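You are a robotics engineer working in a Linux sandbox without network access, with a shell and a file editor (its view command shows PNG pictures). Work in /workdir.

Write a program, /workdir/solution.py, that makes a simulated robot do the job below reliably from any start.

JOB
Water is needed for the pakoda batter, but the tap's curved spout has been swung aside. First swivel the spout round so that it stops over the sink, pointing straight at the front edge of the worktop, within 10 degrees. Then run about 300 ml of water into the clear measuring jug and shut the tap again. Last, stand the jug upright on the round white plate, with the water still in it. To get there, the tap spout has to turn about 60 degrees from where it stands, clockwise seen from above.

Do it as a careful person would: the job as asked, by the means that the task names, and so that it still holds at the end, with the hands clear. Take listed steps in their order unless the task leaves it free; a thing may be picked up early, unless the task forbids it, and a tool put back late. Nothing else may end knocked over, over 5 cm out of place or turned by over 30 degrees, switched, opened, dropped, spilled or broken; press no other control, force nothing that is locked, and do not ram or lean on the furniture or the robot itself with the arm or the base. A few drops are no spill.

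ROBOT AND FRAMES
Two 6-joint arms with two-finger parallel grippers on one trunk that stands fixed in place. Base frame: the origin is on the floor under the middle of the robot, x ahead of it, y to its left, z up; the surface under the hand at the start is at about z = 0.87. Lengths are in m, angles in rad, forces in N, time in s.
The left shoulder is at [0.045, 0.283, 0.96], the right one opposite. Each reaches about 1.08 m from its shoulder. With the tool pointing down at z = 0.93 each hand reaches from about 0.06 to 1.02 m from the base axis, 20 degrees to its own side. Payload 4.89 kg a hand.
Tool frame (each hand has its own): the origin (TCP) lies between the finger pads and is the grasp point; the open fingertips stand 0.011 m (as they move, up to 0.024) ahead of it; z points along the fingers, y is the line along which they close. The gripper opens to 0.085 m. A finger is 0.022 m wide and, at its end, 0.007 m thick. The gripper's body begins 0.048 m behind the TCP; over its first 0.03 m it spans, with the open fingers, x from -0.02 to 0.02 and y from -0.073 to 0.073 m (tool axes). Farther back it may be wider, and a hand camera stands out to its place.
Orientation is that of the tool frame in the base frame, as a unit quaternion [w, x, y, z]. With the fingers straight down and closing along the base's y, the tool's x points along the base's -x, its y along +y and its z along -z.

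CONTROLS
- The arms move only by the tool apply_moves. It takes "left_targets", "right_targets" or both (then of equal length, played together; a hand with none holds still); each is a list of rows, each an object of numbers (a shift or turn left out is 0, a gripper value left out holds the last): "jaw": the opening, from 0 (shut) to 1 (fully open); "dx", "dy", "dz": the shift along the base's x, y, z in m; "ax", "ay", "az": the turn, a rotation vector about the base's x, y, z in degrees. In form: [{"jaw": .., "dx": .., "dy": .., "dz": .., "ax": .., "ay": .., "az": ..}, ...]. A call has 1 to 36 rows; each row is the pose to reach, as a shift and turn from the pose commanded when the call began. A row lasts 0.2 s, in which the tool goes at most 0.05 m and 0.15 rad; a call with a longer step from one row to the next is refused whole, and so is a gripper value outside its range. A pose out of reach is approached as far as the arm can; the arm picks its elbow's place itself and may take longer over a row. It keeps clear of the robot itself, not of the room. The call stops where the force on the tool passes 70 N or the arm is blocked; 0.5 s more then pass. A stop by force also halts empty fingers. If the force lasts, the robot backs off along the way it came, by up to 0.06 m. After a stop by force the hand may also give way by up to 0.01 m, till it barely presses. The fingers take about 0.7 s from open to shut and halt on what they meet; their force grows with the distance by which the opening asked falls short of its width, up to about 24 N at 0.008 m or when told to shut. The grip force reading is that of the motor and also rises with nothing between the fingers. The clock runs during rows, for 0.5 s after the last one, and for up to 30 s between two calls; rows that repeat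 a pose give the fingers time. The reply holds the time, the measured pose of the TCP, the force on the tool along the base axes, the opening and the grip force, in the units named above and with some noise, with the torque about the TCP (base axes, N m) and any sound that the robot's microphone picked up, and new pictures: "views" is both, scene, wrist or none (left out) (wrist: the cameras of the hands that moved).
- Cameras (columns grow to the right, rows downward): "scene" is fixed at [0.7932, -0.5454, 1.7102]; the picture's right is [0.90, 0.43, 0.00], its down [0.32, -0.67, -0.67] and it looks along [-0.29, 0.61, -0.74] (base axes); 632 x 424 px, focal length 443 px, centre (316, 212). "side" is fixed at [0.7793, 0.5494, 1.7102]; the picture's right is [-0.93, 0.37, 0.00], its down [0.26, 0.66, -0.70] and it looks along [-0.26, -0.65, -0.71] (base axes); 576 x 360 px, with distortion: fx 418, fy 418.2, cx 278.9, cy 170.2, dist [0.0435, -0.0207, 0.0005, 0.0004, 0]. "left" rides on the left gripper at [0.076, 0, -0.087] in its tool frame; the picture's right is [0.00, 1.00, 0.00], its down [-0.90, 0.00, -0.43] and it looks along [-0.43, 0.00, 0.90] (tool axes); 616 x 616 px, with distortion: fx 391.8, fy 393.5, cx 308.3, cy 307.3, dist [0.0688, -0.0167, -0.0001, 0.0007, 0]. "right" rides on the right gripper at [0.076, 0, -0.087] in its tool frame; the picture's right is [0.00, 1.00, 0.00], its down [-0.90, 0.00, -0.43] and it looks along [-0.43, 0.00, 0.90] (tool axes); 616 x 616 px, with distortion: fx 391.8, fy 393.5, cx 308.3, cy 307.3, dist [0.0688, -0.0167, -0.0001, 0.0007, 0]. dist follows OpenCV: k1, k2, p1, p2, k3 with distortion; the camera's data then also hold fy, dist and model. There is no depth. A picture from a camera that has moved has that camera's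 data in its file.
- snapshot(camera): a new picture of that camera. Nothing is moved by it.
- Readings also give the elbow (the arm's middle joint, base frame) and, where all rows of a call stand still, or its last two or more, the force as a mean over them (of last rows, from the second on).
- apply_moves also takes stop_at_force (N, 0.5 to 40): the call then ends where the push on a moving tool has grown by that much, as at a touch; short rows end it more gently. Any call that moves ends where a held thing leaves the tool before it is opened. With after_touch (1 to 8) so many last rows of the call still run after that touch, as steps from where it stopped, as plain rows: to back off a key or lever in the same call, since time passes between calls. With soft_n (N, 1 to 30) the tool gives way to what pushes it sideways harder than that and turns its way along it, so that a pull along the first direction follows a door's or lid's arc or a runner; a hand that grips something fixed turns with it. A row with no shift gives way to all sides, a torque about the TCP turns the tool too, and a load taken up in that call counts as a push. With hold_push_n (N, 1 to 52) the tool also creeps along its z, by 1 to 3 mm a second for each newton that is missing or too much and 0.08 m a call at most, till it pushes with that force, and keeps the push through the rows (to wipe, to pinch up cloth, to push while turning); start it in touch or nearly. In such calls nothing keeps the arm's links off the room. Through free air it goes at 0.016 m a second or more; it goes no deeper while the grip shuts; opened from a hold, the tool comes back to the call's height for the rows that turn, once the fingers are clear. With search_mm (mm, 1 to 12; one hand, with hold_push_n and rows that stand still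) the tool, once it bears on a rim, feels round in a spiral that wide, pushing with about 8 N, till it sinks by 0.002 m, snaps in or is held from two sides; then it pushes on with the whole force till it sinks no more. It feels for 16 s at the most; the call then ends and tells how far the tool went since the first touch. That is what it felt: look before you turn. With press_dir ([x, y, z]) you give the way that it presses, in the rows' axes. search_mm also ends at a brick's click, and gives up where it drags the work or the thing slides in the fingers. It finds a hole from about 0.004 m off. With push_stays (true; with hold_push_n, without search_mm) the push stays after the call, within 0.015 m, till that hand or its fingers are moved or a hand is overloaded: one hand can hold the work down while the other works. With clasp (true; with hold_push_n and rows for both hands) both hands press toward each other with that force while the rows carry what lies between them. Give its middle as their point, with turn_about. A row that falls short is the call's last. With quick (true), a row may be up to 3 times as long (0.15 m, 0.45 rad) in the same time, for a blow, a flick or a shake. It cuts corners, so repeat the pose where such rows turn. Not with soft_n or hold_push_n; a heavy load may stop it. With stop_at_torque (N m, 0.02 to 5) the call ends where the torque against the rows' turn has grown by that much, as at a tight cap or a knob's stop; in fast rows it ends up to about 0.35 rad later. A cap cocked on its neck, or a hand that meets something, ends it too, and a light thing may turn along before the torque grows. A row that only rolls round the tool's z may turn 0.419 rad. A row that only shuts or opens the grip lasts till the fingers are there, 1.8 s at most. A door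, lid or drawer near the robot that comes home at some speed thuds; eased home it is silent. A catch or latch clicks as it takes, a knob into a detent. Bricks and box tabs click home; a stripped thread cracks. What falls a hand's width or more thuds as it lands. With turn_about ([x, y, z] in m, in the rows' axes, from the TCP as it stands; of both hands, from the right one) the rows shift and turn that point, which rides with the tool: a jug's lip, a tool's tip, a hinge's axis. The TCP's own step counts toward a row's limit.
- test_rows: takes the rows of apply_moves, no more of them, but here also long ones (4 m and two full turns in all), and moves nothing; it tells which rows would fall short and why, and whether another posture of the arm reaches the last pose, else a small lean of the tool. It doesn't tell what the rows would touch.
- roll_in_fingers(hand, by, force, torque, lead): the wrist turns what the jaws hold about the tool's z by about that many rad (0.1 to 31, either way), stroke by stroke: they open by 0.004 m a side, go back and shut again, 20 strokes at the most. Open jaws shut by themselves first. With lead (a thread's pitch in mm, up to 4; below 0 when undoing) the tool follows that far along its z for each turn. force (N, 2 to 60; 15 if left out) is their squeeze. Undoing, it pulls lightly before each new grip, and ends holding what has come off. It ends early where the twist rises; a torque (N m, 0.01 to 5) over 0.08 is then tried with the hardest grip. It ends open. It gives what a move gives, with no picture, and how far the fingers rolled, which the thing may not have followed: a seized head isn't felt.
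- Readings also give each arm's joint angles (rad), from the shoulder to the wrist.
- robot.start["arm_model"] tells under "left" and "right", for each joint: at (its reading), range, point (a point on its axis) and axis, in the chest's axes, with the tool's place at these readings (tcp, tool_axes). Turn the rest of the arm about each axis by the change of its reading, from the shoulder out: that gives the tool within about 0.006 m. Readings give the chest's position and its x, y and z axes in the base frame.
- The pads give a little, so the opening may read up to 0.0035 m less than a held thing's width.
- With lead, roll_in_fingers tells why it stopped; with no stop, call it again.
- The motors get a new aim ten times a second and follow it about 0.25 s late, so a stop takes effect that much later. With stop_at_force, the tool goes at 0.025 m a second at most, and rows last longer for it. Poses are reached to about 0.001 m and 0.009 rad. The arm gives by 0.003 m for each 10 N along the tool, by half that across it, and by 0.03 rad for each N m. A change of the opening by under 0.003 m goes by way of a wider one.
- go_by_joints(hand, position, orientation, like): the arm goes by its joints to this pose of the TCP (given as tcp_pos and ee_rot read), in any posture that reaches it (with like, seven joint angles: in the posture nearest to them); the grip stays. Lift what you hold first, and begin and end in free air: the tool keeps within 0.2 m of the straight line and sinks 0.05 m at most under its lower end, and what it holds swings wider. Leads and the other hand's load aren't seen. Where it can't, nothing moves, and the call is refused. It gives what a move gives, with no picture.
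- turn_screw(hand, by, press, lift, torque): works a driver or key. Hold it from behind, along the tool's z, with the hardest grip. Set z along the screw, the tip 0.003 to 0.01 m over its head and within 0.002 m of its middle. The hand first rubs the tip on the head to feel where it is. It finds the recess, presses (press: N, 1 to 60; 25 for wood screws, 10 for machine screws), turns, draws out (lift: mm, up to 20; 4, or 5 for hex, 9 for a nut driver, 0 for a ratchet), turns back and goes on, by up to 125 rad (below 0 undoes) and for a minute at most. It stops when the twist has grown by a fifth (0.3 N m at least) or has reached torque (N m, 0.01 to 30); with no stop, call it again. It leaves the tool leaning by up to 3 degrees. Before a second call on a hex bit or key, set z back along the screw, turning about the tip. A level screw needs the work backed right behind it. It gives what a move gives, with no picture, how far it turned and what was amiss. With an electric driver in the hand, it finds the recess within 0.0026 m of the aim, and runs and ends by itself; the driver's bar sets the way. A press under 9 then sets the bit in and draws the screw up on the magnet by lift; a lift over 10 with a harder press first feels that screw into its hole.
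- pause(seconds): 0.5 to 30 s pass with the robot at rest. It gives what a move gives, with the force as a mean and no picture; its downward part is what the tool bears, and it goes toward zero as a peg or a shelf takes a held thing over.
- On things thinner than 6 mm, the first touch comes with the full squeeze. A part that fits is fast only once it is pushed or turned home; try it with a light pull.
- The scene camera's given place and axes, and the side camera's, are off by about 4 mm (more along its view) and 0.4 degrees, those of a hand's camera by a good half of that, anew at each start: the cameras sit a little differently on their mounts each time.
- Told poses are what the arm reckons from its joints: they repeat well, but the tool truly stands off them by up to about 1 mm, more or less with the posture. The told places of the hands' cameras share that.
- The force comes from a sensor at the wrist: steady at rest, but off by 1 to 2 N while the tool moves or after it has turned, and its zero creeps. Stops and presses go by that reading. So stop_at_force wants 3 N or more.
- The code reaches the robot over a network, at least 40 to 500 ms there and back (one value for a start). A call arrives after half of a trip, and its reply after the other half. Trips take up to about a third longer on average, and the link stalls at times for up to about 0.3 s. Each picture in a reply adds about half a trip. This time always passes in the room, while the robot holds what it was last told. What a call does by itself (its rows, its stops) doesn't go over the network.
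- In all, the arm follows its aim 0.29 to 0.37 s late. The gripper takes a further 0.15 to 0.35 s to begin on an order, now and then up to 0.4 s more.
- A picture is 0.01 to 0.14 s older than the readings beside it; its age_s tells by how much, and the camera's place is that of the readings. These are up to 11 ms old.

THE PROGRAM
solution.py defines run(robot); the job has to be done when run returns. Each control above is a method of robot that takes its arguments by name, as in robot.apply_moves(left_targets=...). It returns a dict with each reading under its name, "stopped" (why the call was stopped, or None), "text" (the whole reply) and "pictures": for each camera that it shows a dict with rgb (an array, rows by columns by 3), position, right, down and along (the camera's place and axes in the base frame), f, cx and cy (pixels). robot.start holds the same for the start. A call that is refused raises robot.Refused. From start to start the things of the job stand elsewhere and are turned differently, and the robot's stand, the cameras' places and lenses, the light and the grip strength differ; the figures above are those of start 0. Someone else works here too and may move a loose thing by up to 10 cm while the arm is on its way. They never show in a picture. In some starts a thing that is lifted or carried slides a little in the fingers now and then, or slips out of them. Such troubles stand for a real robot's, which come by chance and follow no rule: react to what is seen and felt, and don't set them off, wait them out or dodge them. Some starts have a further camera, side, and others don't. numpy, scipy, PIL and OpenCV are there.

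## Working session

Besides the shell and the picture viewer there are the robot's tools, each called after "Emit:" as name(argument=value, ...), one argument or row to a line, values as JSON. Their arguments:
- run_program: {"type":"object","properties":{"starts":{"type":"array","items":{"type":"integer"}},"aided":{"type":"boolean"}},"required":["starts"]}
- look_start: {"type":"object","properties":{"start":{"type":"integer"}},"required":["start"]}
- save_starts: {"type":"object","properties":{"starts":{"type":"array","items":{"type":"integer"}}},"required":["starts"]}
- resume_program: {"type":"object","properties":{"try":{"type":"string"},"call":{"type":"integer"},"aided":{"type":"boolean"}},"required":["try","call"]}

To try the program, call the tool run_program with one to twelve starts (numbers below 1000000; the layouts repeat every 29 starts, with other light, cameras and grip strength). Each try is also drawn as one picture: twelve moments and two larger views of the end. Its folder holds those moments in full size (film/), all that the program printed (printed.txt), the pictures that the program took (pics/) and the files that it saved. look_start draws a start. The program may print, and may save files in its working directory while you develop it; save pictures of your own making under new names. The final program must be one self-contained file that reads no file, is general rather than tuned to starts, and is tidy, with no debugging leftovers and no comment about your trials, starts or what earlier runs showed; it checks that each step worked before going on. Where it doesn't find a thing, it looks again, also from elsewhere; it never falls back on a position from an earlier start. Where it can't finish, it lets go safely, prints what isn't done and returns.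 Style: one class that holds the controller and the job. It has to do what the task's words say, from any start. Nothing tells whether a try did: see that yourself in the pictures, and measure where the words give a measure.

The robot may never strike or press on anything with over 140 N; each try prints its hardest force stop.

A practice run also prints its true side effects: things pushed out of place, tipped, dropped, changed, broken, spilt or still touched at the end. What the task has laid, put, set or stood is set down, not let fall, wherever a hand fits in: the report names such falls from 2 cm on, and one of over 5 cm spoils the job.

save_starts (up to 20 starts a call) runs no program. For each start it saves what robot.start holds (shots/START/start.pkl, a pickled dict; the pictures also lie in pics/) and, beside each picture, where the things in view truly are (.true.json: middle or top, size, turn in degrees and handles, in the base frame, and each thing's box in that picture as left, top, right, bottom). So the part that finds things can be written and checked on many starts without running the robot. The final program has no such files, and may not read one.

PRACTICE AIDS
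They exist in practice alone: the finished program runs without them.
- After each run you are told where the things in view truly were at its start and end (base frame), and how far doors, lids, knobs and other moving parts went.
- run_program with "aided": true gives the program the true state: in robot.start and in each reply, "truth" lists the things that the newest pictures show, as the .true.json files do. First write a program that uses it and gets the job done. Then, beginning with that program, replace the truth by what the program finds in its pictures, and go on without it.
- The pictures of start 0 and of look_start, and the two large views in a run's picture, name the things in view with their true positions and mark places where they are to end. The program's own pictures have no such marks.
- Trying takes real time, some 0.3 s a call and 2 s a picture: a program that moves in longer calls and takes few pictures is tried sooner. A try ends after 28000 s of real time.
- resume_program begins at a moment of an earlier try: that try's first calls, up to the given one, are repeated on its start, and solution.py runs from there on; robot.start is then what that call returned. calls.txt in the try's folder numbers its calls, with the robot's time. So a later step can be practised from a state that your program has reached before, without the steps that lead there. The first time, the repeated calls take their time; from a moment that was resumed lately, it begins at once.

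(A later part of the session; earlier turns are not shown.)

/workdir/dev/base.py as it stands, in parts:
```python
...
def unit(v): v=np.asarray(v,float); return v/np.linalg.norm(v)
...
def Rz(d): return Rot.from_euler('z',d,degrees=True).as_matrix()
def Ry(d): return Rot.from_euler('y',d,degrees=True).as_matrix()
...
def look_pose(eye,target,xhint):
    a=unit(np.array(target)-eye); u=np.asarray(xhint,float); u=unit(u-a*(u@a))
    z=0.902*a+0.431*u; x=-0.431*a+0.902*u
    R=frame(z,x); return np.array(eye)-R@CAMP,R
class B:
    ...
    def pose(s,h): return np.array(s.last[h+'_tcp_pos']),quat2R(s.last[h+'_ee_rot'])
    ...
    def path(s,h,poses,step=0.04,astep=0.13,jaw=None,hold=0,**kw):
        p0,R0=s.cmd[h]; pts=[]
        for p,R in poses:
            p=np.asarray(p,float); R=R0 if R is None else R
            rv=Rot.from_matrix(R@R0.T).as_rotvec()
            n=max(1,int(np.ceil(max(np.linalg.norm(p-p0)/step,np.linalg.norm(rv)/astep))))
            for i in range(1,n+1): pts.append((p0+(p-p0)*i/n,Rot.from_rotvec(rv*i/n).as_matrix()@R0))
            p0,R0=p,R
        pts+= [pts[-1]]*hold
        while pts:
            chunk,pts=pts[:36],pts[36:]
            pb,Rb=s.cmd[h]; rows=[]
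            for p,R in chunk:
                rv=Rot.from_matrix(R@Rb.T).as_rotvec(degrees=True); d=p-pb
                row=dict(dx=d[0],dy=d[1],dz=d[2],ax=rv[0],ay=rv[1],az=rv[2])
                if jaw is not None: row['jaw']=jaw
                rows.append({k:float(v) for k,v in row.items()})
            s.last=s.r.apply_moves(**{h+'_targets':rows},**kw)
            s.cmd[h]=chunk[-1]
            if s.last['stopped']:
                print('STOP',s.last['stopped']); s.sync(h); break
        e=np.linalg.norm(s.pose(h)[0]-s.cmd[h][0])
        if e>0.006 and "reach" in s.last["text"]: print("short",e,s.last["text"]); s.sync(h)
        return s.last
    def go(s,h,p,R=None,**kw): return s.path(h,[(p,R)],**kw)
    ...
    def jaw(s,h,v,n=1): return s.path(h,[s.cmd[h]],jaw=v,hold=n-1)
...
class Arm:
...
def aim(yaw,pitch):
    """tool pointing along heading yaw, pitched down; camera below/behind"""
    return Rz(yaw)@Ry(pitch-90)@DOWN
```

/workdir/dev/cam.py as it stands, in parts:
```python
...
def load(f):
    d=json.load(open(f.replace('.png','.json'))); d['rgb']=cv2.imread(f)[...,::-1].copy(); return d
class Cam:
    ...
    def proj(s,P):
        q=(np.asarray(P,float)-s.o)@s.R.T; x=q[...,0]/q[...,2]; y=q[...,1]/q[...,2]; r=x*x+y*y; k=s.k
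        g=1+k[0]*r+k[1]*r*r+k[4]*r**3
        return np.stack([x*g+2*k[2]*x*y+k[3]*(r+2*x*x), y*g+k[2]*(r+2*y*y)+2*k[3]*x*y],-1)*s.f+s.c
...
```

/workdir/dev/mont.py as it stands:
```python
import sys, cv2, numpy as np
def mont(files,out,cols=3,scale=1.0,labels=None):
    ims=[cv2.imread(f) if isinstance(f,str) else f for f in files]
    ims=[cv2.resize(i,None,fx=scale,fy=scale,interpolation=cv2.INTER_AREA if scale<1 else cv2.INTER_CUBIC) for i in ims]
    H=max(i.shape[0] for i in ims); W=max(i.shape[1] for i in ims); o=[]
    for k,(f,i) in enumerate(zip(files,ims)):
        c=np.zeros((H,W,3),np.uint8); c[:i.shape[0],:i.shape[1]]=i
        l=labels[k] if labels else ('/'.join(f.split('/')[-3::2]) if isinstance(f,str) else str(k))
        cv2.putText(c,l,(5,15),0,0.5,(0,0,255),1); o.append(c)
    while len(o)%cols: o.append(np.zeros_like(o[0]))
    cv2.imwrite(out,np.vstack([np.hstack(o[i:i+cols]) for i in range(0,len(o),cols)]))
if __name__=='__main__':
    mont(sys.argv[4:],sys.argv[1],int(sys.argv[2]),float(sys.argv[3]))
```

Emit:
run_program(
  starts=[0,29,58],
  aided=true,
)

```text
start 0: the program ran to its end; ended at 93 s after 57 calls; force stops 0; side effects: none; picture: runs/006_start0/film.png
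truly, at the start (base frame, m): tap spout middle [0.871, 0.138, 1.142], turned to 60.0 degrees (shut 0.0, open 60.0); measuring jug middle [0.7, -0.144, 0.942], turned -113.0 degrees; side plate top [0.459, -0.161, 0.876], turned 0.0 degrees; side plate middle [0.459, -0.161, 0.88], turned 0.0 degrees
truly, at the end (base frame, m): tap spout middle [0.832, 0.204, 1.142], turned to 0.7 degrees (shut 0.0, open 60.0); measuring jug middle [0.455, -0.175, 0.949], turned -103.0 degrees; side plate top [0.459, -0.161, 0.876], turned 0.0 degrees; side plate middle [0.459, -0.161, 0.88], turned 0.0 degrees; kitchen scale tare button middle [0.834, -0.445, 0.889], slid to -0.0 (shut 0.0, open 0.002)
truly, parts that move: tap spout turns from 0 (shut) to 60 (open) degrees: 60 at the start, 0.7 to 60 on the way, 0.7 at the end; tap lever turns from 0 (shut) to 40 (open) degrees: 0 at the start, 0 to 18.3 on the way, 0.4 at the end; kitchen scale tare button slides from 0 (shut) to 2 (open) mm: -0 at the start, -0 to -0 on the way, -0 at the end; top drawer slides from 0 (shut) to 475 (open) mm: 0 at the start, 0 to 0 on the way, 0 at the end
eft 17.7 tcp [0.3499, 0.4998, 1.2501] F [0.3, 0.6, -0.3] T [-0.1, 0.04, 0.0] w 0.0853 0.0 jug ([0.7, -0.144, 0.942], -113.0, 0, [0.87, 1.015]) {}
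near 22.1 tcp [0.6486, -0.1217, 1.0627] F [-2.9, 0.9, 0.8] T [-0.06, -0.44, -0.08] w 0.0384 0.0 jug ([0.7, -0.144, 0.942], -113.0, 0, [0.87, 1.015]) {}
gripped 25.9 tcp [0.6491, -0.1215, 0.9933] F [-2.69, 0.43, 1.09] T [0.01, -0.42, -0.1] w 0.0041 20.9 jug ([0.699, -0.144, 0.942], -114.0, 0, [0.87, 1.015]) {}
lifted 27.9 tcp [0.6489, -0.1213, 1.023] F [-2.99, 0.37, -0.89] T [0.06, -0.34, -0.07] w 0.0041 20.3 jug ([0.698, -0.144, 0.972], -113.0, 0, [0.899, 1.045]) {}
under 31.8 tcp [0.5834, 0.2047, 1.0233] F [-2.52, 0.6, -0.95] T [0.04, -0.32, -0.07] w 0.0041 20.3 jug ([0.636, 0.191, 0.972], -103.0, 0, [0.9, 1.045]) {}
low 34.8 tcp [0.643, 0.2052, 0.8829] F [-2.47, 0.47, -0.99] T [-0.04, -0.34, -0.08] w 0.0041 21.2 jug ([0.695, 0.192, 0.832], -103.0, 0, [0.759, 0.904]) {}
lever grip 0.0119 [-2.6, 0.3, 2.2] [0.9023, 0.1354, 1.0106] [0.9022 0.135  1.0107]
[74, 67, 64, 65, 62, 62]
w0 55.04587155963303
STOP stopped in row 3 (right hand): the arm was blocked (forearm on something outside); the commanded pose is now the measured one
20 1.1 72 [0.03, -0.28, -0.07]
20 2.2 101 [0.08, -0.29, -0.06]
20 3.3 149 [0.05, -0.19, -0.06]
20 4.3 171 [0.04, -0.21, -0.06]
20 5.4 198 [0.05, -0.22, -0.06]
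20 6.5 240 [0.05, -0.16, -0.06]
20 7.6 284 [0.05, -0.18, -0.06]
: [[1.0, 0.0, -0.0002], [0.0, 1.0, 0.0], [0.0002, 0.0, 1.0]]
stops so far: 1
shut [-5.4, -2.9, 3.9] 8.899999999999999
63.0 309
64.5 304
66.1 304
filled 66.1 tcp [0.6429, 0.2054, 0.882] F [-2.7, 0.33, -3.52] T [0.04, -0.18, -0.06] w 0.0041 21.3 jug ([0.695, 0.191, 0.831], -104.0, 1, [0.757, 0.904]) {}
up 77.3 tcp [0.5826, 0.2054, 1.043] F [-2.73, 0.22, -3.58] T [0.08, -0.14, -0.06] w 0.0041 20.8 jug ([0.635, 0.191, 0.991], -104.0, 1, [0.918, 1.065]) {}
over plate 82.1 tcp [0.4023, -0.1602, 1.0386] F [-2.71, 0.09, -3.47] T [0.07, -0.12, -0.05] w 0.0041 21.1 jug ([0.455, -0.174, 0.987], -104.0, 0, [0.914, 1.06]) {}
STOP stopped in row 2 (left hand): the force on the tool changed by as much as was asked; the commanded pose now lies on the row's line, as far along as the tool got
set 84.9 tcp [0.4019, -0.1603, 0.9996] F [0.2, -0.3, -1.9] T [0.0, 0.1, 0.02] w 0.0041 20.9 jug ([0.455, -0.175, 0.949], -104.0, 0, [0.876, 1.021]) {}
end 87.8 tcp [0.4021, -0.1611, 1.1194] F [0.5, -0.3, -0.4] T [0.04, 0.08, 0.01] w 0.0381 0.1 jug ([0.455, -0.175, 0.949], -103.0, 0, [0.876, 1.021]) {}

start 29: the program ran to its end; ended at 99 s after 59 calls; force stops 0; side effects: none; picture: runs/006_start29/film.png
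truly, at the start (base frame, m): tap spout middle [0.871, 0.138, 1.142], turned to 60.0 degrees (shut 0.0, open 60.0); measuring jug middle [0.7, -0.144, 0.942], turned -113.0 degrees; side plate top [0.459, -0.161, 0.876], turned 0.0 degrees
truly, at the end (base frame, m): tap spout middle [0.832, 0.204, 1.142], turned to 0.8 degrees (shut 0.0, open 60.0); measuring jug middle [0.454, -0.179, 0.949], turned -107.0 degrees; side plate top [0.459, -0.161, 0.876], turned 0.0 degrees; side plate middle [0.459, -0.161, 0.88], turned 0.0 degrees
truly, parts that move: tap spout turns from 0 (shut) to 60 (open) degrees: 60 at the start, 0.8 to 60 on the way, 0.8 at the end; tap lever turns from 0 (shut) to 40 (open) degrees: 0 at the start, 0 to 15.2 on the way, 0.1 at the end; kitchen scale tare button slides from 0 (shut) to 2 (open) mm: -0 at the start, -0 to -0 on the way, -0 at the end; top drawer slides from 0 (shut) to 475 (open) mm: 0 at the start, 0 to 0 on the way, 0 at the end
PIT 70
before left 18.5 tcp [0.3497, 0.4999, 1.2498] F [0.0, 0.2, 0.0] T [-0.04, 0.0, -0.02] w 0.0852 0.0 jug ([0.7, -0.144, 0.942], -113.0, 0, [0.87, 1.015]) {}
near 23.8 tcp [0.649, -0.1213, 1.0651] F [2.5, -2.9, -1.4] T [0.39, 0.17, -0.06] w 0.0388 0.1 jug ([0.7, -0.144, 0.942], -113.0, 0, [0.87, 1.015]) {}
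gripped 28.6 tcp [0.6494, -0.1214, 0.9954] F [2.9, -2.99, -0.95] T [0.44, 0.32, -0.06] w 0.006 21.5 jug ([0.697, -0.147, 0.943], -116.0, 1, [0.869, 1.017]) {}
lifted 30.5 tcp [0.6487, -0.1213, 1.0252] F [2.77, -3.38, -2.69] T [0.54, 0.36, -0.09] w 0.006 22.6 jug ([0.697, -0.147, 0.973], -116.0, 1, [0.899, 1.046]) {}
under 34.3 tcp [0.5828, 0.2049, 1.0252] F [2.62, -2.49, -2.51] T [0.39, 0.27, -0.04] w 0.006 22.5 jug ([0.635, 0.189, 0.973], -106.0, 1, [0.899, 1.047]) {}
low 37.4 tcp [0.6424, 0.2049, 0.8852] F [2.85, -2.79, -2.67] T [0.39, 0.28, -0.02] w 0.006 21.9 jug ([0.695, 0.188, 0.833], -106.0, 1, [0.759, 0.906]) {}
lever grip 0.012 [0.0, 5.2, 1.4] [0.9013, 0.1368, 1.0103] [0.9022 0.135  1.0107]
[288, 288, 279, 278, 276, 268]
w0 271.1518858307849
15 1.0 19 [0.43, 0.31, -0.04]
15 2.1 52 [0.42, 0.31, -0.02]
15 3.2 91 [0.42, 0.35, -0.03]
15 4.3 124 [0.42, 0.32, -0.02]
15 5.4 142 [0.47, 0.37, -0.03]
15 6.5 165 [0.46, 0.37, -0.03]
15 7.5 186 [0.43, 0.41, -0.04]
15 8.6 215 [0.47, 0.36, -0.01]
15 9.7 254 [0.42, 0.44, -0.02]
: [[1.0, 0.0, -0.0001], [0.0, 1.0, -0.0002], [0.0001, 0.0002, 1.0]]
shut [-5.3, 4.8, 0.8] 11.200000000000003
67.9 273
69.5 276
71.1 277
filled 71.1 tcp [0.6422, 0.2051, 0.8846] F [2.77, -2.69, -5.38] T [0.44, 0.48, -0.04] w 0.006 22.7 jug ([0.694, 0.188, 0.832], -106.0, 1, [0.759, 0.905]) {}
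up 82.5 tcp [0.5828, 0.2055, 1.0452] F [2.6, -2.85, -5.31] T [0.43, 0.51, -0.06] w 0.0056 21.8 jug ([0.634, 0.188, 0.993], -107.0, 1, [0.919, 1.066]) {}
over plate 87.3 tcp [0.4013, -0.1609, 1.0407] F [2.64, -2.84, -5.29] T [0.38, 0.5, -0.04] w 0.0056 22.6 jug ([0.453, -0.178, 0.988], -106.0, 1, [0.915, 1.062]) {}
STOP stopped in row 2 (left hand): the force on the tool changed by as much as was asked; the commanded pose now lies on the row's line, as far along as the tool got
set 90.1 tcp [0.4016, -0.1613, 1.0017] F [-0.1, -0.2, -2.5] T [0.02, 0.2, 0.0] w 0.006 22.3 jug ([0.454, -0.178, 0.95], -106.0, 1, [0.876, 1.023]) {}
end 93.2 tcp [0.4021, -0.1604, 1.1207] F [-0.2, -0.2, -0.2] T [0.01, -0.02, 0.0] w 0.038 0.0 jug ([0.454, -0.179, 0.949], -107.0, 0, [0.876, 1.021]) {}

start 58: the program ran to its end; ended at 98 s after 59 calls; force stops 0; side effects: none; picture: runs/006_start58/film.png
truly, at the start (base frame, m): tap spout middle [0.871, 0.138, 1.142], turned to 60.0 degrees (shut 0.0, open 60.0); measuring jug middle [0.7, -0.144, 0.942], turned -113.0 degrees; side plate top [0.459, -0.161, 0.876], turned 0.0 degrees; side plate middle [0.459, -0.161, 0.88], turned 0.0 degrees
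truly, at the end (base frame, m): tap spout middle [0.832, 0.204, 1.142], turned to 0.9 degrees (shut 0.0, open 60.0); measuring jug middle [0.455, -0.176, 0.949], turned -104.0 degrees; side plate top [0.459, -0.161, 0.876], turned 0.0 degrees; side plate middle [0.459, -0.161, 0.88], turned 0.0 degrees; kitchen scale tare button middle [0.834, -0.445, 0.889], slid to -0.0 (shut 0.0, open 0.002)
truly, parts that move: tap spout turns from 0 (shut) to 60 (open) degrees: 60 at the start, 0.9 to 60 on the way, 0.9 at the end; tap lever turns from 0 (shut) to 40 (open) degrees: 0 at the start, 0 to 17.7 on the way, 0 at the end; kitchen scale tare button slides from 0 (shut) to 2 (open) mm: -0 at the start, -0 to -0 on the way, -0 at the end; top drawer slides from 0 (shut) to 475 (open) mm: 0 at the start, 0 to 0 on the way, 0 at the end
44, 0.942], -113.0, 0, [0.87, 1.015]) {}
near 22.8 tcp [0.6487, -0.1222, 1.069] F [-1.8, -0.2, 3.0] T [0.16, -0.12, 0.16] w 0.0381 0.0 jug ([0.7, -0.144, 0.942], -113.0, 0, [0.87, 1.015]) {}
gripped 26.8 tcp [0.6492, -0.1216, 0.9991] F [-1.85, -0.75, 3.71] T [0.33, -0.02, 0.16] w 0.0077 25.9 jug ([0.697, -0.144, 0.943], -114.0, 1, [0.87, 1.016]) {}
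lifted 28.7 tcp [0.6493, -0.1218, 1.0289] F [-1.29, -0.52, 1.76] T [0.29, 0.0, 0.13] w 0.0077 25.4 jug ([0.697, -0.145, 0.973], -114.0, 1, [0.899, 1.047]) {}
under 32.7 tcp [0.5833, 0.2042, 1.0287] F [-1.37, -0.04, 1.3] T [0.23, 0.06, 0.13] w 0.0077 25.8 jug ([0.634, 0.19, 0.972], -104.0, 1, [0.898, 1.046]) {}
low 35.8 tcp [0.6428, 0.2045, 0.8891] F [-1.01, -0.16, 1.44] T [0.13, 0.04, 0.13] w 0.0077 25.2 jug ([0.694, 0.19, 0.833], -104.0, 1, [0.759, 0.907]) {}
lever grip 0.0121 [-3.6, 3.0, -0.9] [0.9012, 0.136, 1.0108] [0.9022 0.135  1.0107]
[-138, -136, -136, -113, -119, -117]
w0 -97.85932721712537
STOP stopped in row 4 (right hand): the arm was blocked (forearm on something outside); the commanded pose is now the measured one
25 1.1 7 [0.18, 0.07, 0.16]
25 2.2 46 [0.17, 0.15, 0.09]
25 3.3 93 [0.1, 0.11, 0.13]
25 4.5 116 [0.12, 0.13, 0.15]
25 5.6 131 [0.19, 0.11, 0.17]
25 6.7 183 [0.25, 0.22, 0.11]
25 7.8 203 [0.22, 0.24, 0.12]
25 8.9 238 [0.19, 0.15, 0.17]
25 10.1 292 [0.18, 0.18, 0.16]
: [[1.0, 0.0, 0.0004], [0.0, 1.0, 0.0001], [-0.0004, -0.0001, 1.0]]
hardest press of base, trunk or arm so far: 46 N
stops so far: 1
shut [-7.8, 1.3, 5.4] 11.600000000000009
66.5 297
68.2 303
69.8 296
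filled 69.8 tcp [0.6425, 0.2044, 0.8883] F [-1.07, -0.05, -1.94] T [0.14, 0.26, 0.12] w 0.0077 25.3 jug ([0.693, 0.19, 0.832], -104.0, 0, [0.759, 0.904]) {}
up 81.5 tcp [0.5824, 0.2043, 1.0485] F [-1.49, -0.42, -2.3] T [0.21, 0.21, 0.13] w 0.0077 25.3 jug ([0.633, 0.19, 0.991], -104.0, 0, [0.919, 1.064]) {}
over plate 86.4 tcp [0.4017, -0.1612, 1.0449] F [-1.19, -0.59, -2.35] T [0.18, 0.26, 0.12] w 0.0077 25.7 jug ([0.453, -0.176, 0.988], -104.0, 1, [0.915, 1.062]) {}
STOP stopped in row 2 (left hand): the force on the tool changed by as much as was asked; the commanded pose now lies on the row's line, as far along as the tool got
set 89.3 tcp [0.4022, -0.1615, 1.0056] F [-0.2, -0.4, -2.8] T [0.11, 0.21, 0.02] w 0.0077 25.7 jug ([0.454, -0.176, 0.949], -104.0, 1, [0.876, 1.023]) {}
end 92.4 tcp [0.4015, -0.1609, 1.1247] F [0.1, 0.3, 0.1] T [-0.03, 0.0, -0.02] w 0.0381 0.1 jug ([0.455, -0.176, 0.949], -104.0, 0, [0.876, 1.021]) {}
```

```bash
cd /workdir; f=""; for s in 0 29 58; do f="$f $(ls runs/006_start$s/pics/*_left.png | sed -n '7p;8p') $(ls runs/006_start$s/pics/*_right.png | tail -1)"; done; echo $f; python3 dev/mont.py v.png 3 1 $f
```

```text
runs/006_start0/pics/024_left.png runs/006_start0/pics/052_left.png runs/006_start0/pics/071_right.png runs/006_start29/pics/025_left.png runs/006_start29/pics/055_left.png runs/006_start29/pics/074_right.png runs/006_start58/pics/024_left.png runs/006_start58/pics/054_left.png runs/006_start58/pics/074_right.png
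```

View /workdir/v.png

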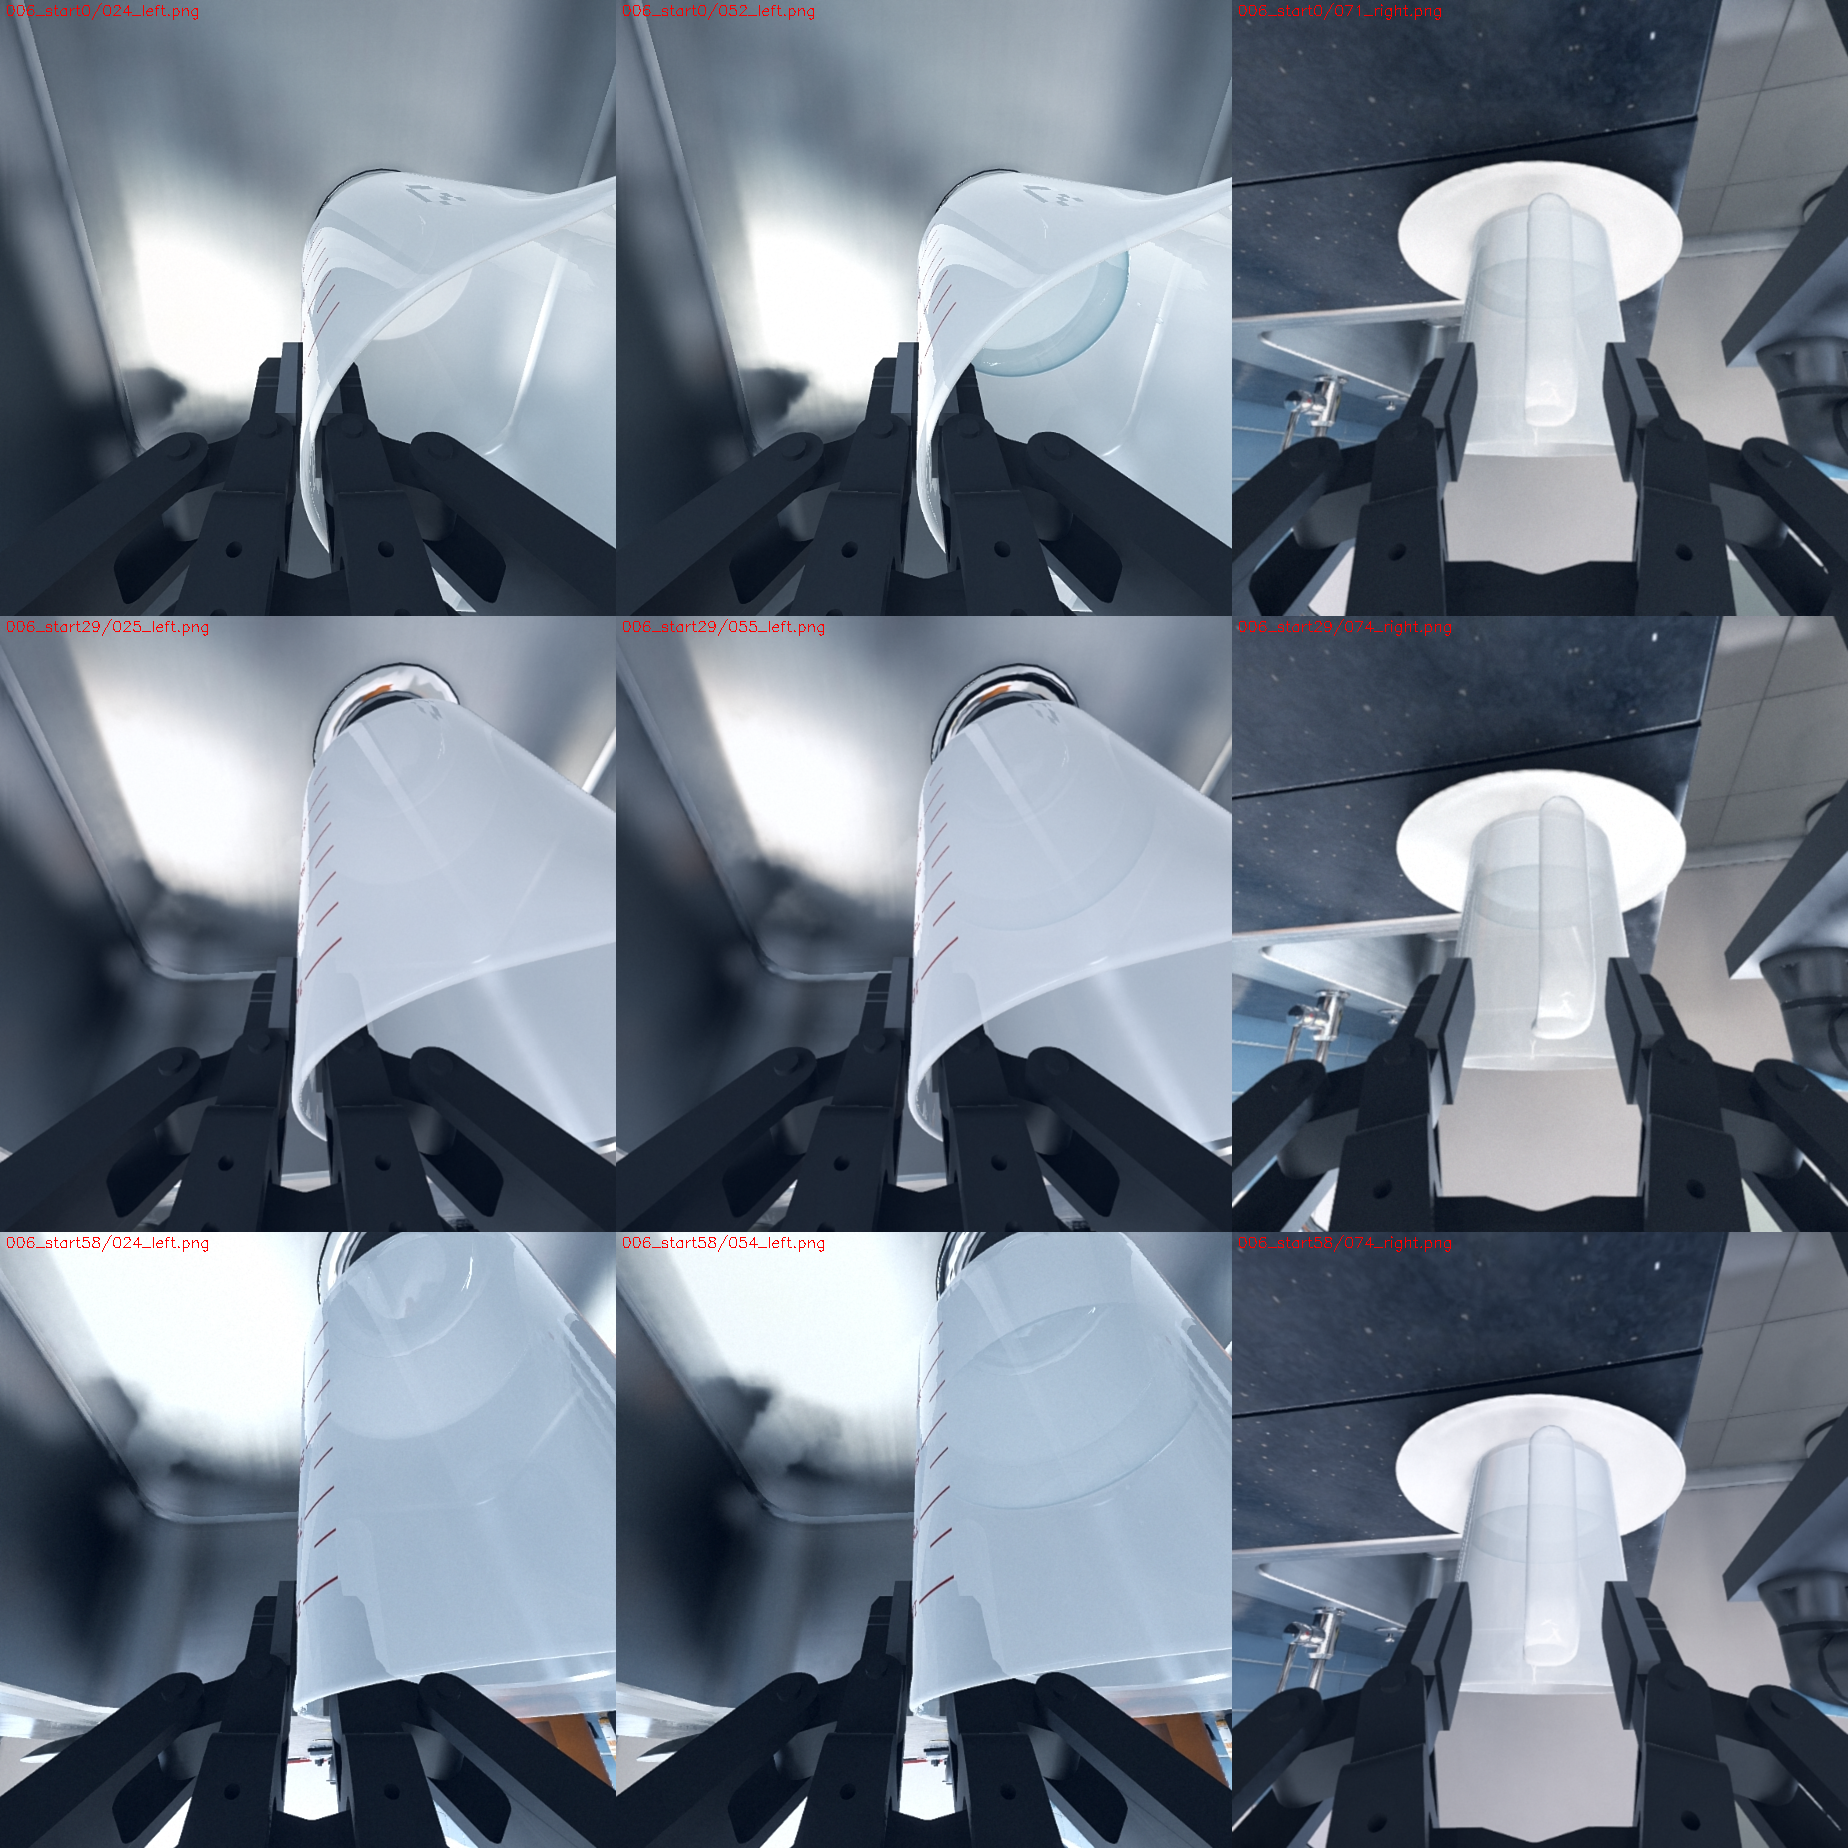

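```bash
cd /workdir; cat > dev/unwrap.py <<'E'
import sys; sys.path.insert(0,'dev')
from cam import *; from mont import mont
def unwrap(C,J,a0,a1,z1=0.08,res=0.0002,inner=0.0,n=500):
    a,z=np.meshgrid(np.radians(np.linspace(a0,a1,n)),np.arange(z1,-0.005,-res)); r=0.050+0.0095*z/0.145-inner
    P=np.array(J)+np.stack([r*np.cos(a),r*np.sin(a),z],-1); m=C.proj(P).astype(np.float32)
    im=cv2.remap(C.rgb,m[...,0],m[...,1],cv2.INTER_CUBIC)[...,::-1].astype(np.float32)
    g=im[:,n//5:-n//5].mean(2); lo,hi=np.percentile(g,[2,98]); im=np.clip((im-lo)/(hi-lo)*200+30,0,255).astype(np.uint8).copy()
    for k in range(0,int(z1*100)+1):
        v=int((z1-k*0.01)/res); im[v,:20]=(0,0,255); im[v,-20:]=(0,0,255); cv2.putText(im,str(k*10),(22,v+4),0,0.4,(0,0,255),1)
    return im
def axis(c,yaw,z): return np.array([c[0]-0.0135*np.cos(np.radians(yaw)),c[1]-0.0135*np.sin(np.radians(yaw)),z])
E
cat > /tmp/a.py <<'E'
import sys; sys.path.insert(0,'dev')
from unwrap import *
import glob
ims=[]
for f in ['029_right','026_right','041_left']:
    ims.append(unwrap(Cam('runs/004_start0/pics/'+f+'.png'),axis([0.7,-0.144],-113,0.87),100,200,0.145,0.0003))
for s,c,y in [(0,[0.455,-0.175],-103),(29,[0.454,-0.179],-107),(58,[0.455,-0.176],-104)]:
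    ims.append(unwrap(Cam(sorted(glob.glob(f'runs/006_start{s}/pics/*_right.png'))[-1]),axis(c,y,0.876),-170,-30))
for s in (0,29,58):
    F=sorted(glob.glob(f'runs/006_start{s}/pics/*_left.png')); a=cv2.imread(F[6]).astype(np.float32); b=cv2.imread(F[7]).astype(np.float32)
    d=cv2.GaussianBlur(b-a,(0,0),1); ims.append(cv2.resize(np.clip(128+8*d,0,255).astype(np.uint8),(500,500)))
mont(ims,'v.png',3)
E
python3 /tmp/a.py
```

```text
(no output)
```

View /workdir/v.png

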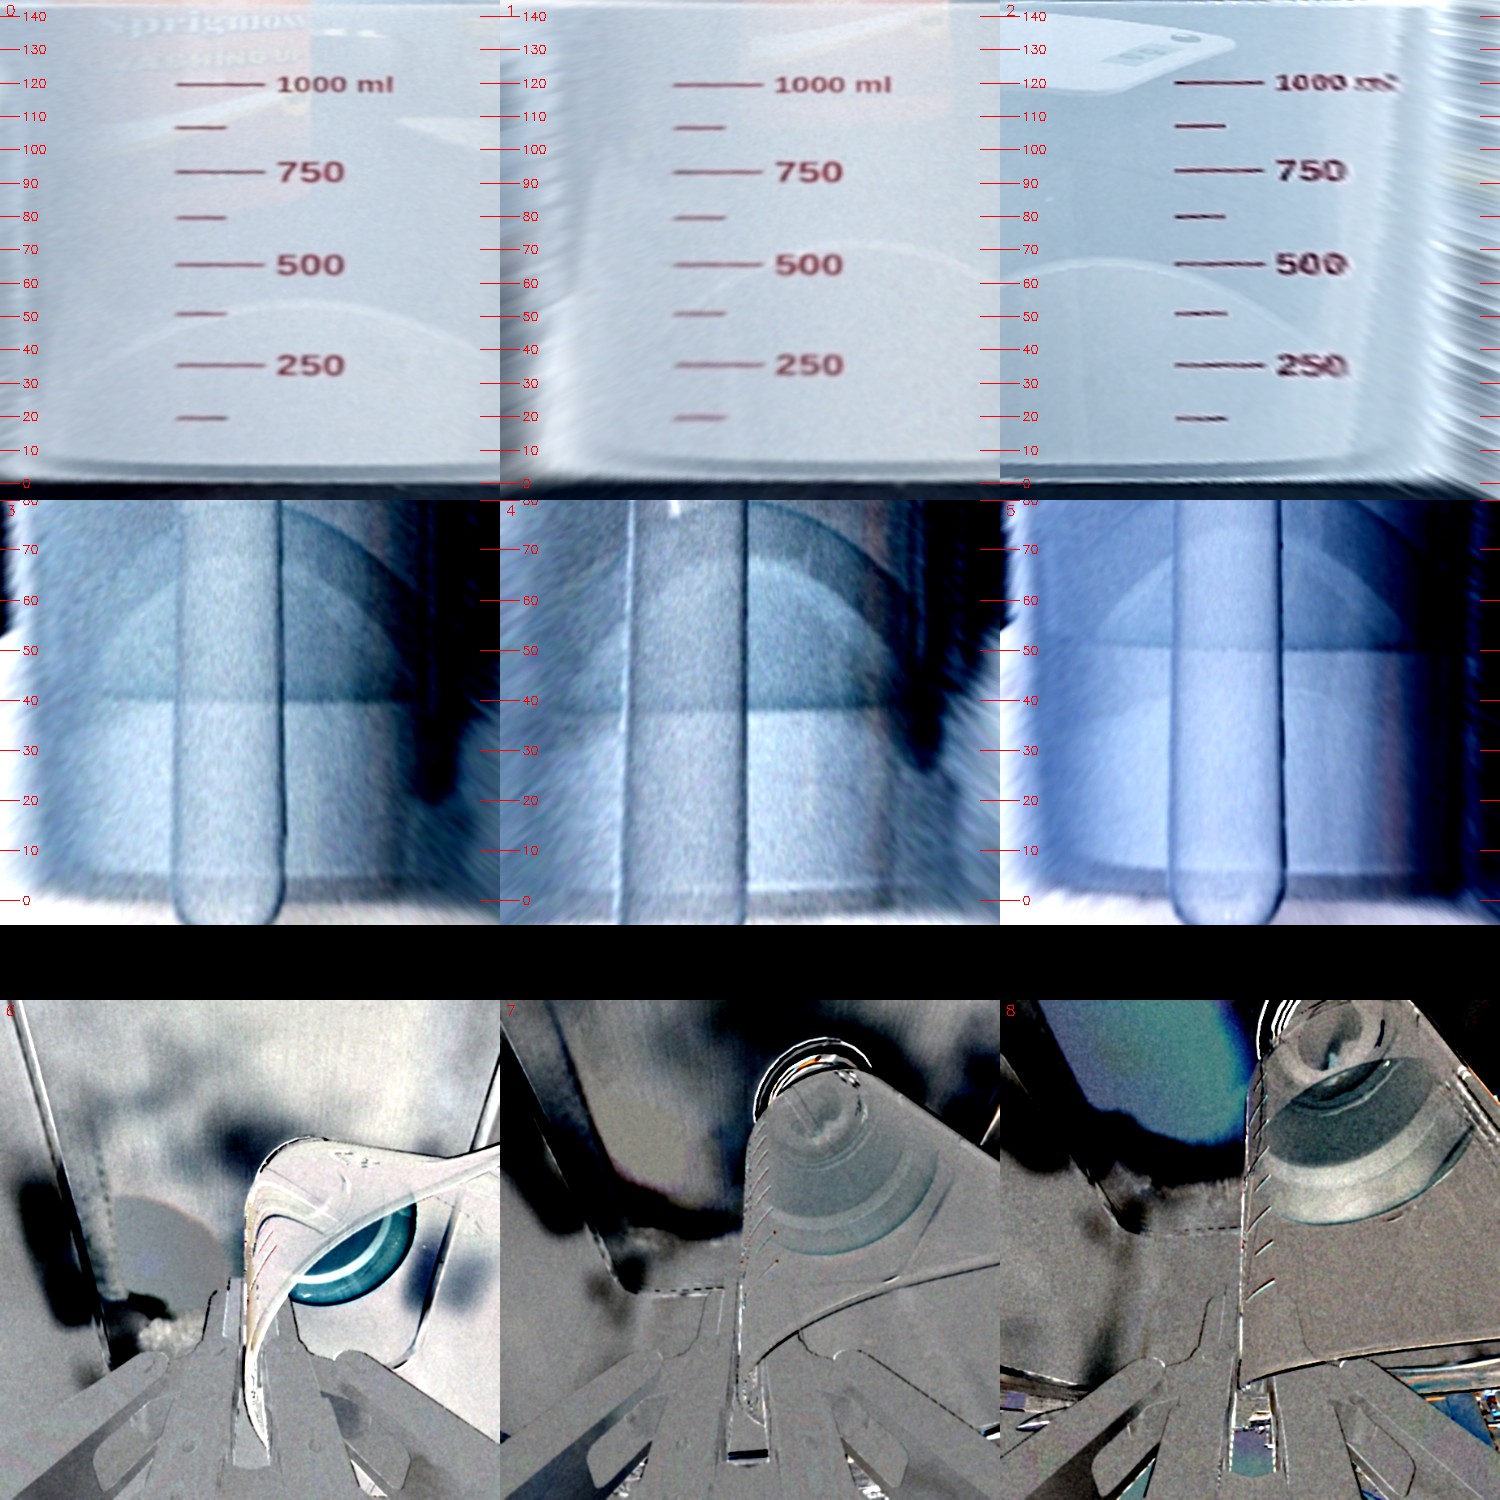

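```bash
cd /workdir; cat > dev/truth.py <<'E'
import pickle, json, glob, numpy as np
def truth(s):
    T={}
    for f in glob.glob(f'/workdir/shots/{s}/pics/*.true.json'):
        for t in json.load(open(f))['things']:
            if 'centre' in t or t['name'] not in T: T[t['name']]=t
    j=T['measuring jug']; y=np.radians(j['yaw']); p=T['side plate']
    return dict(tap=np.array(T['tap spout']['pivot'][:2]),jug=np.array(j['centre'][:2])-0.0135*np.array([np.cos(y),np.sin(y)]),handle=j['yaw'],plate=np.array(p.get('centre',p.get('top'))[:2]))
def start(s): return pickle.load(open(f'/workdir/shots/{s}/start.pkl','rb'))
E
cat > /tmp/a.py <<'E'
import sys; sys.path.insert(0,'dev')
from base import *; from truth import *
d=start(0)
A={h:Arm(d['arm_model'][h],np.array(d['chest position'])) for h in('left','right')}
def wrap(a): return (a+180)%360-180
def reach(h,p,R):
    base=np.array([0.06,0.42 if h=='left' else -0.42,0.96]); w=p-0.242*R[:,2]-base
    rho=np.hypot(w[0],w[1]); off=np.arcsin(0.1333/rho)*(1 if h=='left' else -1); az=np.arctan2(w[1],w[0])+off
    e=np.array([np.cos(az),np.sin(az),0]); n=np.array([-e[1],e[0],0]); l=unit(np.cross(R[:,2],n))
    w1=w-0.0997*l
    return 0.817-np.hypot(w1@e,w1[2])
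for s in range(29):
    T=truth(s); out=[]
    for pit in (90,80,70,60):
        best=(-1,0)
        for g in range(0,360,5):
            if abs(wrap(2*(g-T['handle'])))/2<50: continue
            for side in (1,-1):
                R=Rz(g)@Ry(4)@aim(90*side,pit); p=np.r_[T['jug'],0.87]+Rz(g)@[0.057,0,0.125+0.06]
                best=max(best,(round(reach('left',p,R),3),g))
        out.append(best)
    print(s,T['jug'].round(2),T['handle'],[(float(a),b) for a,b in out])
E
python3 /tmp/a.py
```

```text
0 [ 0.71 -0.13] -113.0 [(0.076, 140), (0.089, 180), (0.121, 195), (0.157, 195)]
1 [ 0.71 -0.19] 180.0 [(0.033, 130), (0.048, 110), (0.079, 90), (0.114, 80)]
2 [ 0.8  -0.18] -102.0 [(-0.019, 145), (-0.006, 180), (0.025, 195), (0.06, 200)]
3 [ 0.7  -0.19] 153.0 [(0.027, 100), (0.056, 100), (0.087, 90), (0.122, 80)]
4 [ 0.71 -0.15] -177.0 [(0.061, 130), (0.076, 115), (0.107, 95), (0.142, 85)]
5 [ 0.8  -0.18] -147.0 [(-0.016, 145), (-0.001, 110), (0.029, 95), (0.063, 85)]
6 [ 0.78 -0.1 ] 165.0 [(0.033, 115), (0.058, 115), (0.089, 95), (0.123, 90)]
7 [ 0.71 -0.19] 1.0 [(0.039, 130), (0.054, 110), (0.085, 90), (0.12, 80)]
8 [ 0.73 -0.07] -103.0 [(0.092, 150), (0.106, 180), (0.138, 195), (0.174, 205)]
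9 [ 0.69 -0.17] 96.0 [(0.06, 150), (0.076, 170), (0.107, 190), (0.144, 195)]
10 [ 0.73 -0.23] 91.0 [(-0.005, 145), (0.009, 170), (0.04, 190), (0.075, 195)]
11 [ 0.74 -0.14] -75.0 [(0.044, 155), (0.06, 175), (0.091, 195), (0.127, 200)]
12 [ 0.71 -0.19] -61.0 [(0.028, 170), (0.054, 170), (0.085, 190), (0.121, 200)]
13 [ 0.67 -0.18] -25.0 [(0.06, 105), (0.086, 105), (0.117, 90), (0.152, 80)]
14 [ 0.69 -0.15] -100.0 [(0.076, 145), (0.09, 175), (0.122, 190), (0.158, 200)]
15 [ 0.68 -0.19] -57.0 [(0.037, 175), (0.067, 175), (0.1, 185), (0.136, 195)]
16 [ 0.75 -0.21] -144.0 [(-0.0, 140), (0.014, 110), (0.044, 95), (0.076, 90)]
17 [ 0.68 -0.16] 4.0 [(0.071, 130), (0.086, 110), (0.117, 90), (0.152, 80)]
18 [ 0.71 -0.08] 178.0 [(0.096, 125), (0.115, 110), (0.146, 95), (0.182, 85)]
19 [ 0.65 -0.17] -15.0 [(0.086, 115), (0.106, 105), (0.137, 90), (0.173, 75)]
20 [ 0.7  -0.19] -141.0 [(0.048, 140), (0.063, 105), (0.094, 90), (0.125, 90)]
21 [ 0.7 -0.1] 146.0 [(0.073, 95), (0.108, 95), (0.143, 90), (0.179, 200)]
22 [ 0.67 -0.2 ] -87.0 [(0.056, 145), (0.071, 170), (0.103, 185), (0.139, 195)]
23 [ 0.72 -0.17] -90.0 [(0.042, 145), (0.056, 170), (0.087, 190), (0.123, 200)]
24 [ 0.76 -0.17] -16.0 [(0.002, 110), (0.027, 110), (0.058, 95), (0.092, 85)]
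25 [ 0.69 -0.15] 174.0 [(0.074, 120), (0.093, 110), (0.124, 90), (0.159, 80)]
26 [ 0.64 -0.17] -84.0 [(0.095, 150), (0.111, 170), (0.143, 185), (0.179, 195)]
27 [ 0.75 -0.21] -111.0 [(-0.004, 140), (0.009, 175), (0.04, 190), (0.075, 195)]
28 [ 0.73 -0.15] 105.0 [(0.045, 155), (0.061, 180), (0.093, 190), (0.129, 200)]
```

```bash
cd /workdir; cat > dev/e5.py <<'E'
def wrap(a): return (a+180)%360-180
def thing(r,n):
    for t in r['truth']:
        if t['name']==n and 'centre' in t: return t
def jugpose(t):
    h=Rz(t['yaw'])[:,0]; return np.array(t['centre'])*[1,1,0]-0.0135*h+[0,0,t['foot_top_z'][0]],t['yaw']
def reach(h,p,R):
    base=np.array([0.06,0.42 if h=='left' else -0.42,0.96]); w=p-0.242*R[:,2]-base
    rho=np.hypot(w[0],w[1]); off=np.arcsin(0.1333/rho)*(1 if h=='left' else -1); az=np.arctan2(w[1],w[0])+off
    e=np.array([np.cos(az),np.sin(az),0]); n=np.array([-e[1],e[0],0]); l=unit(np.cross(R[:,2],n))
    w1=w-0.0997*l
    return 0.817-np.hypot(w1@e,w1[2])
def run(robot):
    np.set_printoptions(precision=4,suppress=True)
    b=B(robot); UP=np.array([0,0,1.]); rec=[]
    P=np.array(thing(robot.start,'tap spout')['pivot'])*[1,1,0]+[0,0,0.87]
    def snap(tag,*cams):
        tr=[]
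        for c in cams:
            r=robot.snapshot(camera=c); tr+=r['truth']
            rec.append(dict(tag=tag,cam=c,pic=r['pictures'][c],truth=r['truth'],last={k:v for k,v in b.last.items() if k not in('pictures','truth')}))
        return dict(truth=tr)
    def log(tag,*cams):
        h='left'; l=b.last; f=l.get(h+'_mean force',l[h+'_ft_force']); w=l[h+'_gripper_width']; ff=l[h+'_finger_force']; p,R=b.pose(h); tm=l['time_s']
        r=snap(tag,*cams); j=thing(r,'measuring jug')
        print(tag,tm,'Fz',f[2],'w',w,ff,'jug',j and (jugpose(j)[0],j['yaw'],j['tilt'],'inhand',R.T@(jugpose(j)[0]-p)))
        return r
    LP=look_pose(P+[-0.52,0.25,0.38],P+[-0.12,-0.03,0.12],[-1,0,-1])
    RP=look_pose(np.array([0.36,-0.52,1.27]),[0.62,-0.17,0.9],[0,0,-1])
    b.go('left',*LP); b.go('right',*RP); snap('survey','left','right')
    tip=lambda a:P+Rz(a)@[-0.19,0,0.238]
    R=aim(40,32)
    b.go('right',tip(60)-0.12*R[:,2],R); snap('spout near','right')
    b.go('right',tip(60)-0.004*R[:,2],R)
    b.jaw('right',0.026/0.085)
    b.path('right',[(tip(a)-0.004*aim(20+a/3,32)[:,2],aim(20+a/3,32)) for a in list(range(55,-1,-5))+[-0.7]])
    b.jaw('right',1.0)
    R=b.cmd['right'][1]; b.go('right',tip(0)-0.12*R[:,2]); snap('spout done','right','left')
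    b.go('right',*RP)
    r=log('before left','right','scene'); J,th=jugpose(thing(r,'measuring jug'))
    def plan(J,th):
        best=None
        for pit in (90,80,70,60,50):
            for g in range(60,230,5):
                if abs(wrap(2*(g-th)))/2<52: continue
                for side in (1,-1):
                    psi=wrap(g+90*side)
                    if not -140<=psi<=60: continue
                    R=Rz(g)@Ry(4)@aim(90*side,pit); p=J+Rz(g)@[0.057,0,0.185]
                    m=reach('left',p,R)
                    if m>0.02:
                        sc=min(m,0.05)*1000-abs(psi+40)*0.1+min(abs(wrap(2*(g-th)))/2,75)*0.3
                        if best is None or sc>best[0]: best=(sc,g,side,pit)
            if best: return best[1:]
    def G(J,g,back=0):
        R=Rz(g)@Ry(4)@aim(90*side,PIT)
        return J+Rz(g)@[0.057,0,0.145-np.interp(PIT,[55,70,90],[0.016,0.02,0.022])]+back*UP,R
    b.path('left',[(P+[-0.42,-0.05,0.33],aim(-30,70)),look_pose(J+[-0.16,0.12,0.38],J+0.07*UP,[0,0,-1])])
    r=log('jug look','left'); J,th=jugpose(thing(r,'measuring jug'))
    for k in range(3):
        gam,side,PIT=plan(J,th); print('plan',gam,side,PIT)
        b.path('left',[G(J,gam,0.07)],jaw=0.45)
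        r=log('near','left','right'); J2,th=jugpose(thing(r,'measuring jug'))
        if np.linalg.norm(J2-J)<0.003: break
        print('MOVED',J2-J); J=J2
    b.path('left',[G(J,gam)],step=0.02); log('down','left')
    b.jaw('left',0.0,2); log('gripped','left')
    b.path('left',[G(J+0.03*UP,gam)],step=0.015,hold=3); log('lifted','left')
    g2=190 if side>0 else 140
    U=P+[-0.19,0,-0.145]+Rz(g2)@[0.022,0,0]
    E=P+[-0.28,-0.06,0.03]
    b.path('left',[G(E,g2)],step=0.03,hold=3); log('entry','left')
    b.path('left',[G(E-0.175*UP,g2),G(U,g2)],step=0.03,hold=3); log('low','left','scene')
    piv=P+[0,-0.065,0.052]; R0=aim(33,22 if P[1]>0.23 and P[0]>0.93 else 30)
    def Lv(a,back=0):
        Q=Ry(-a); pin=Q@UP; z=R0[:,2]; y=unit(np.cross(pin,z)); R=np.column_stack([np.cross(y,z),y,z])
        return piv+0.085*pin-(0.010+back)*z,R
    b.path('right',[(Lv(0,0.25)[0]+0.05*UP,R0),Lv(0,0.12)],jaw=0.55); snap('lever far','right')
    b.path('right',[Lv(0,0.05)]); snap('lever near','right')
    b.path('right',[Lv(0)])
    b.jaw('right',0.0,2); print('lever grip',b.last['right_gripper_width'],b.last['right_ft_force'],b.last['right_tcp_pos'],b.cmd['right'][0])
    def wt(s=0.5):
        r=robot.pause(seconds=s); b.last=r; return -r['left_mean force'][2]/9.81*1000
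    w0=wt(1); log('empty','left')
    for n in (15,12):
        t0=b.last['time_s']
        b.path('right',[Lv(a) for a in [7.5,15,22.5]+[30]*n+[22.5,15,7.5,0,-1]],step=0.05,astep=0.149)
        t1=b.last['time_s']; f=b.last['right_ft_force']
        w=wt(1)-w0; print('burst',n,round(t1-t0,1),'weight',round(w),f); log('burst','left')
    b.jaw('right',0.55); b.path('right',[Lv(0,0.1)]); r=snap('lever done','right'); print('lever',thing(r,'tap lever')['now'])
    b.path('right',[(Lv(0,0.25)[0]+0.05*UP,R0),RP])
    b.path('left',[G(E-0.175*UP,g2),G(E+0.01*UP,g2)],step=0.02,hold=3); r=log('up','left','right')
    pl=lambda r:np.array([t for t in r['truth'] if t['name']=='side plate' and 'top' in t][0]['top'])
    T=pl(r)
    b.path('left',[G(T+0.03*UP,g2)],step=0.025,hold=3); r=log('over plate','left','right','scene')
    if np.linalg.norm(pl(r)-T)>0.003: print('PLATE MOVED',pl(r)-T); T=pl(r); b.path('left',[G(T+0.03*UP,g2)],step=0.025,hold=3)
    b.path('left',[G(T-0.005*UP,g2)],stop_at_force=6); log('set','left')
    b.jaw('left',0.45); b.path('left',[G(T,g2,0.12)]); r=log('end','left','right')
    b.path('left',[(T+[0,0.25,0.3],None)])
    p,R=look_pose(T+[-0.1,-0.22,0.17],T+[0,0,0.05],[0,0,-1]); b.go('right',p,R); snap('level','right')
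    pickle.dump(rec,open('rec.pkl','wb'))
E
sed -i "s/print('STOP',s.last\['stopped'\])/print('STOP',s.last['stopped'][:100])/" dev/base.py
cat dev/base.py dev/e5.py > solution.py; df -h /workdir | tail -1
```

```text
/dev/vda        252G  1.7G   80G   2% /
```

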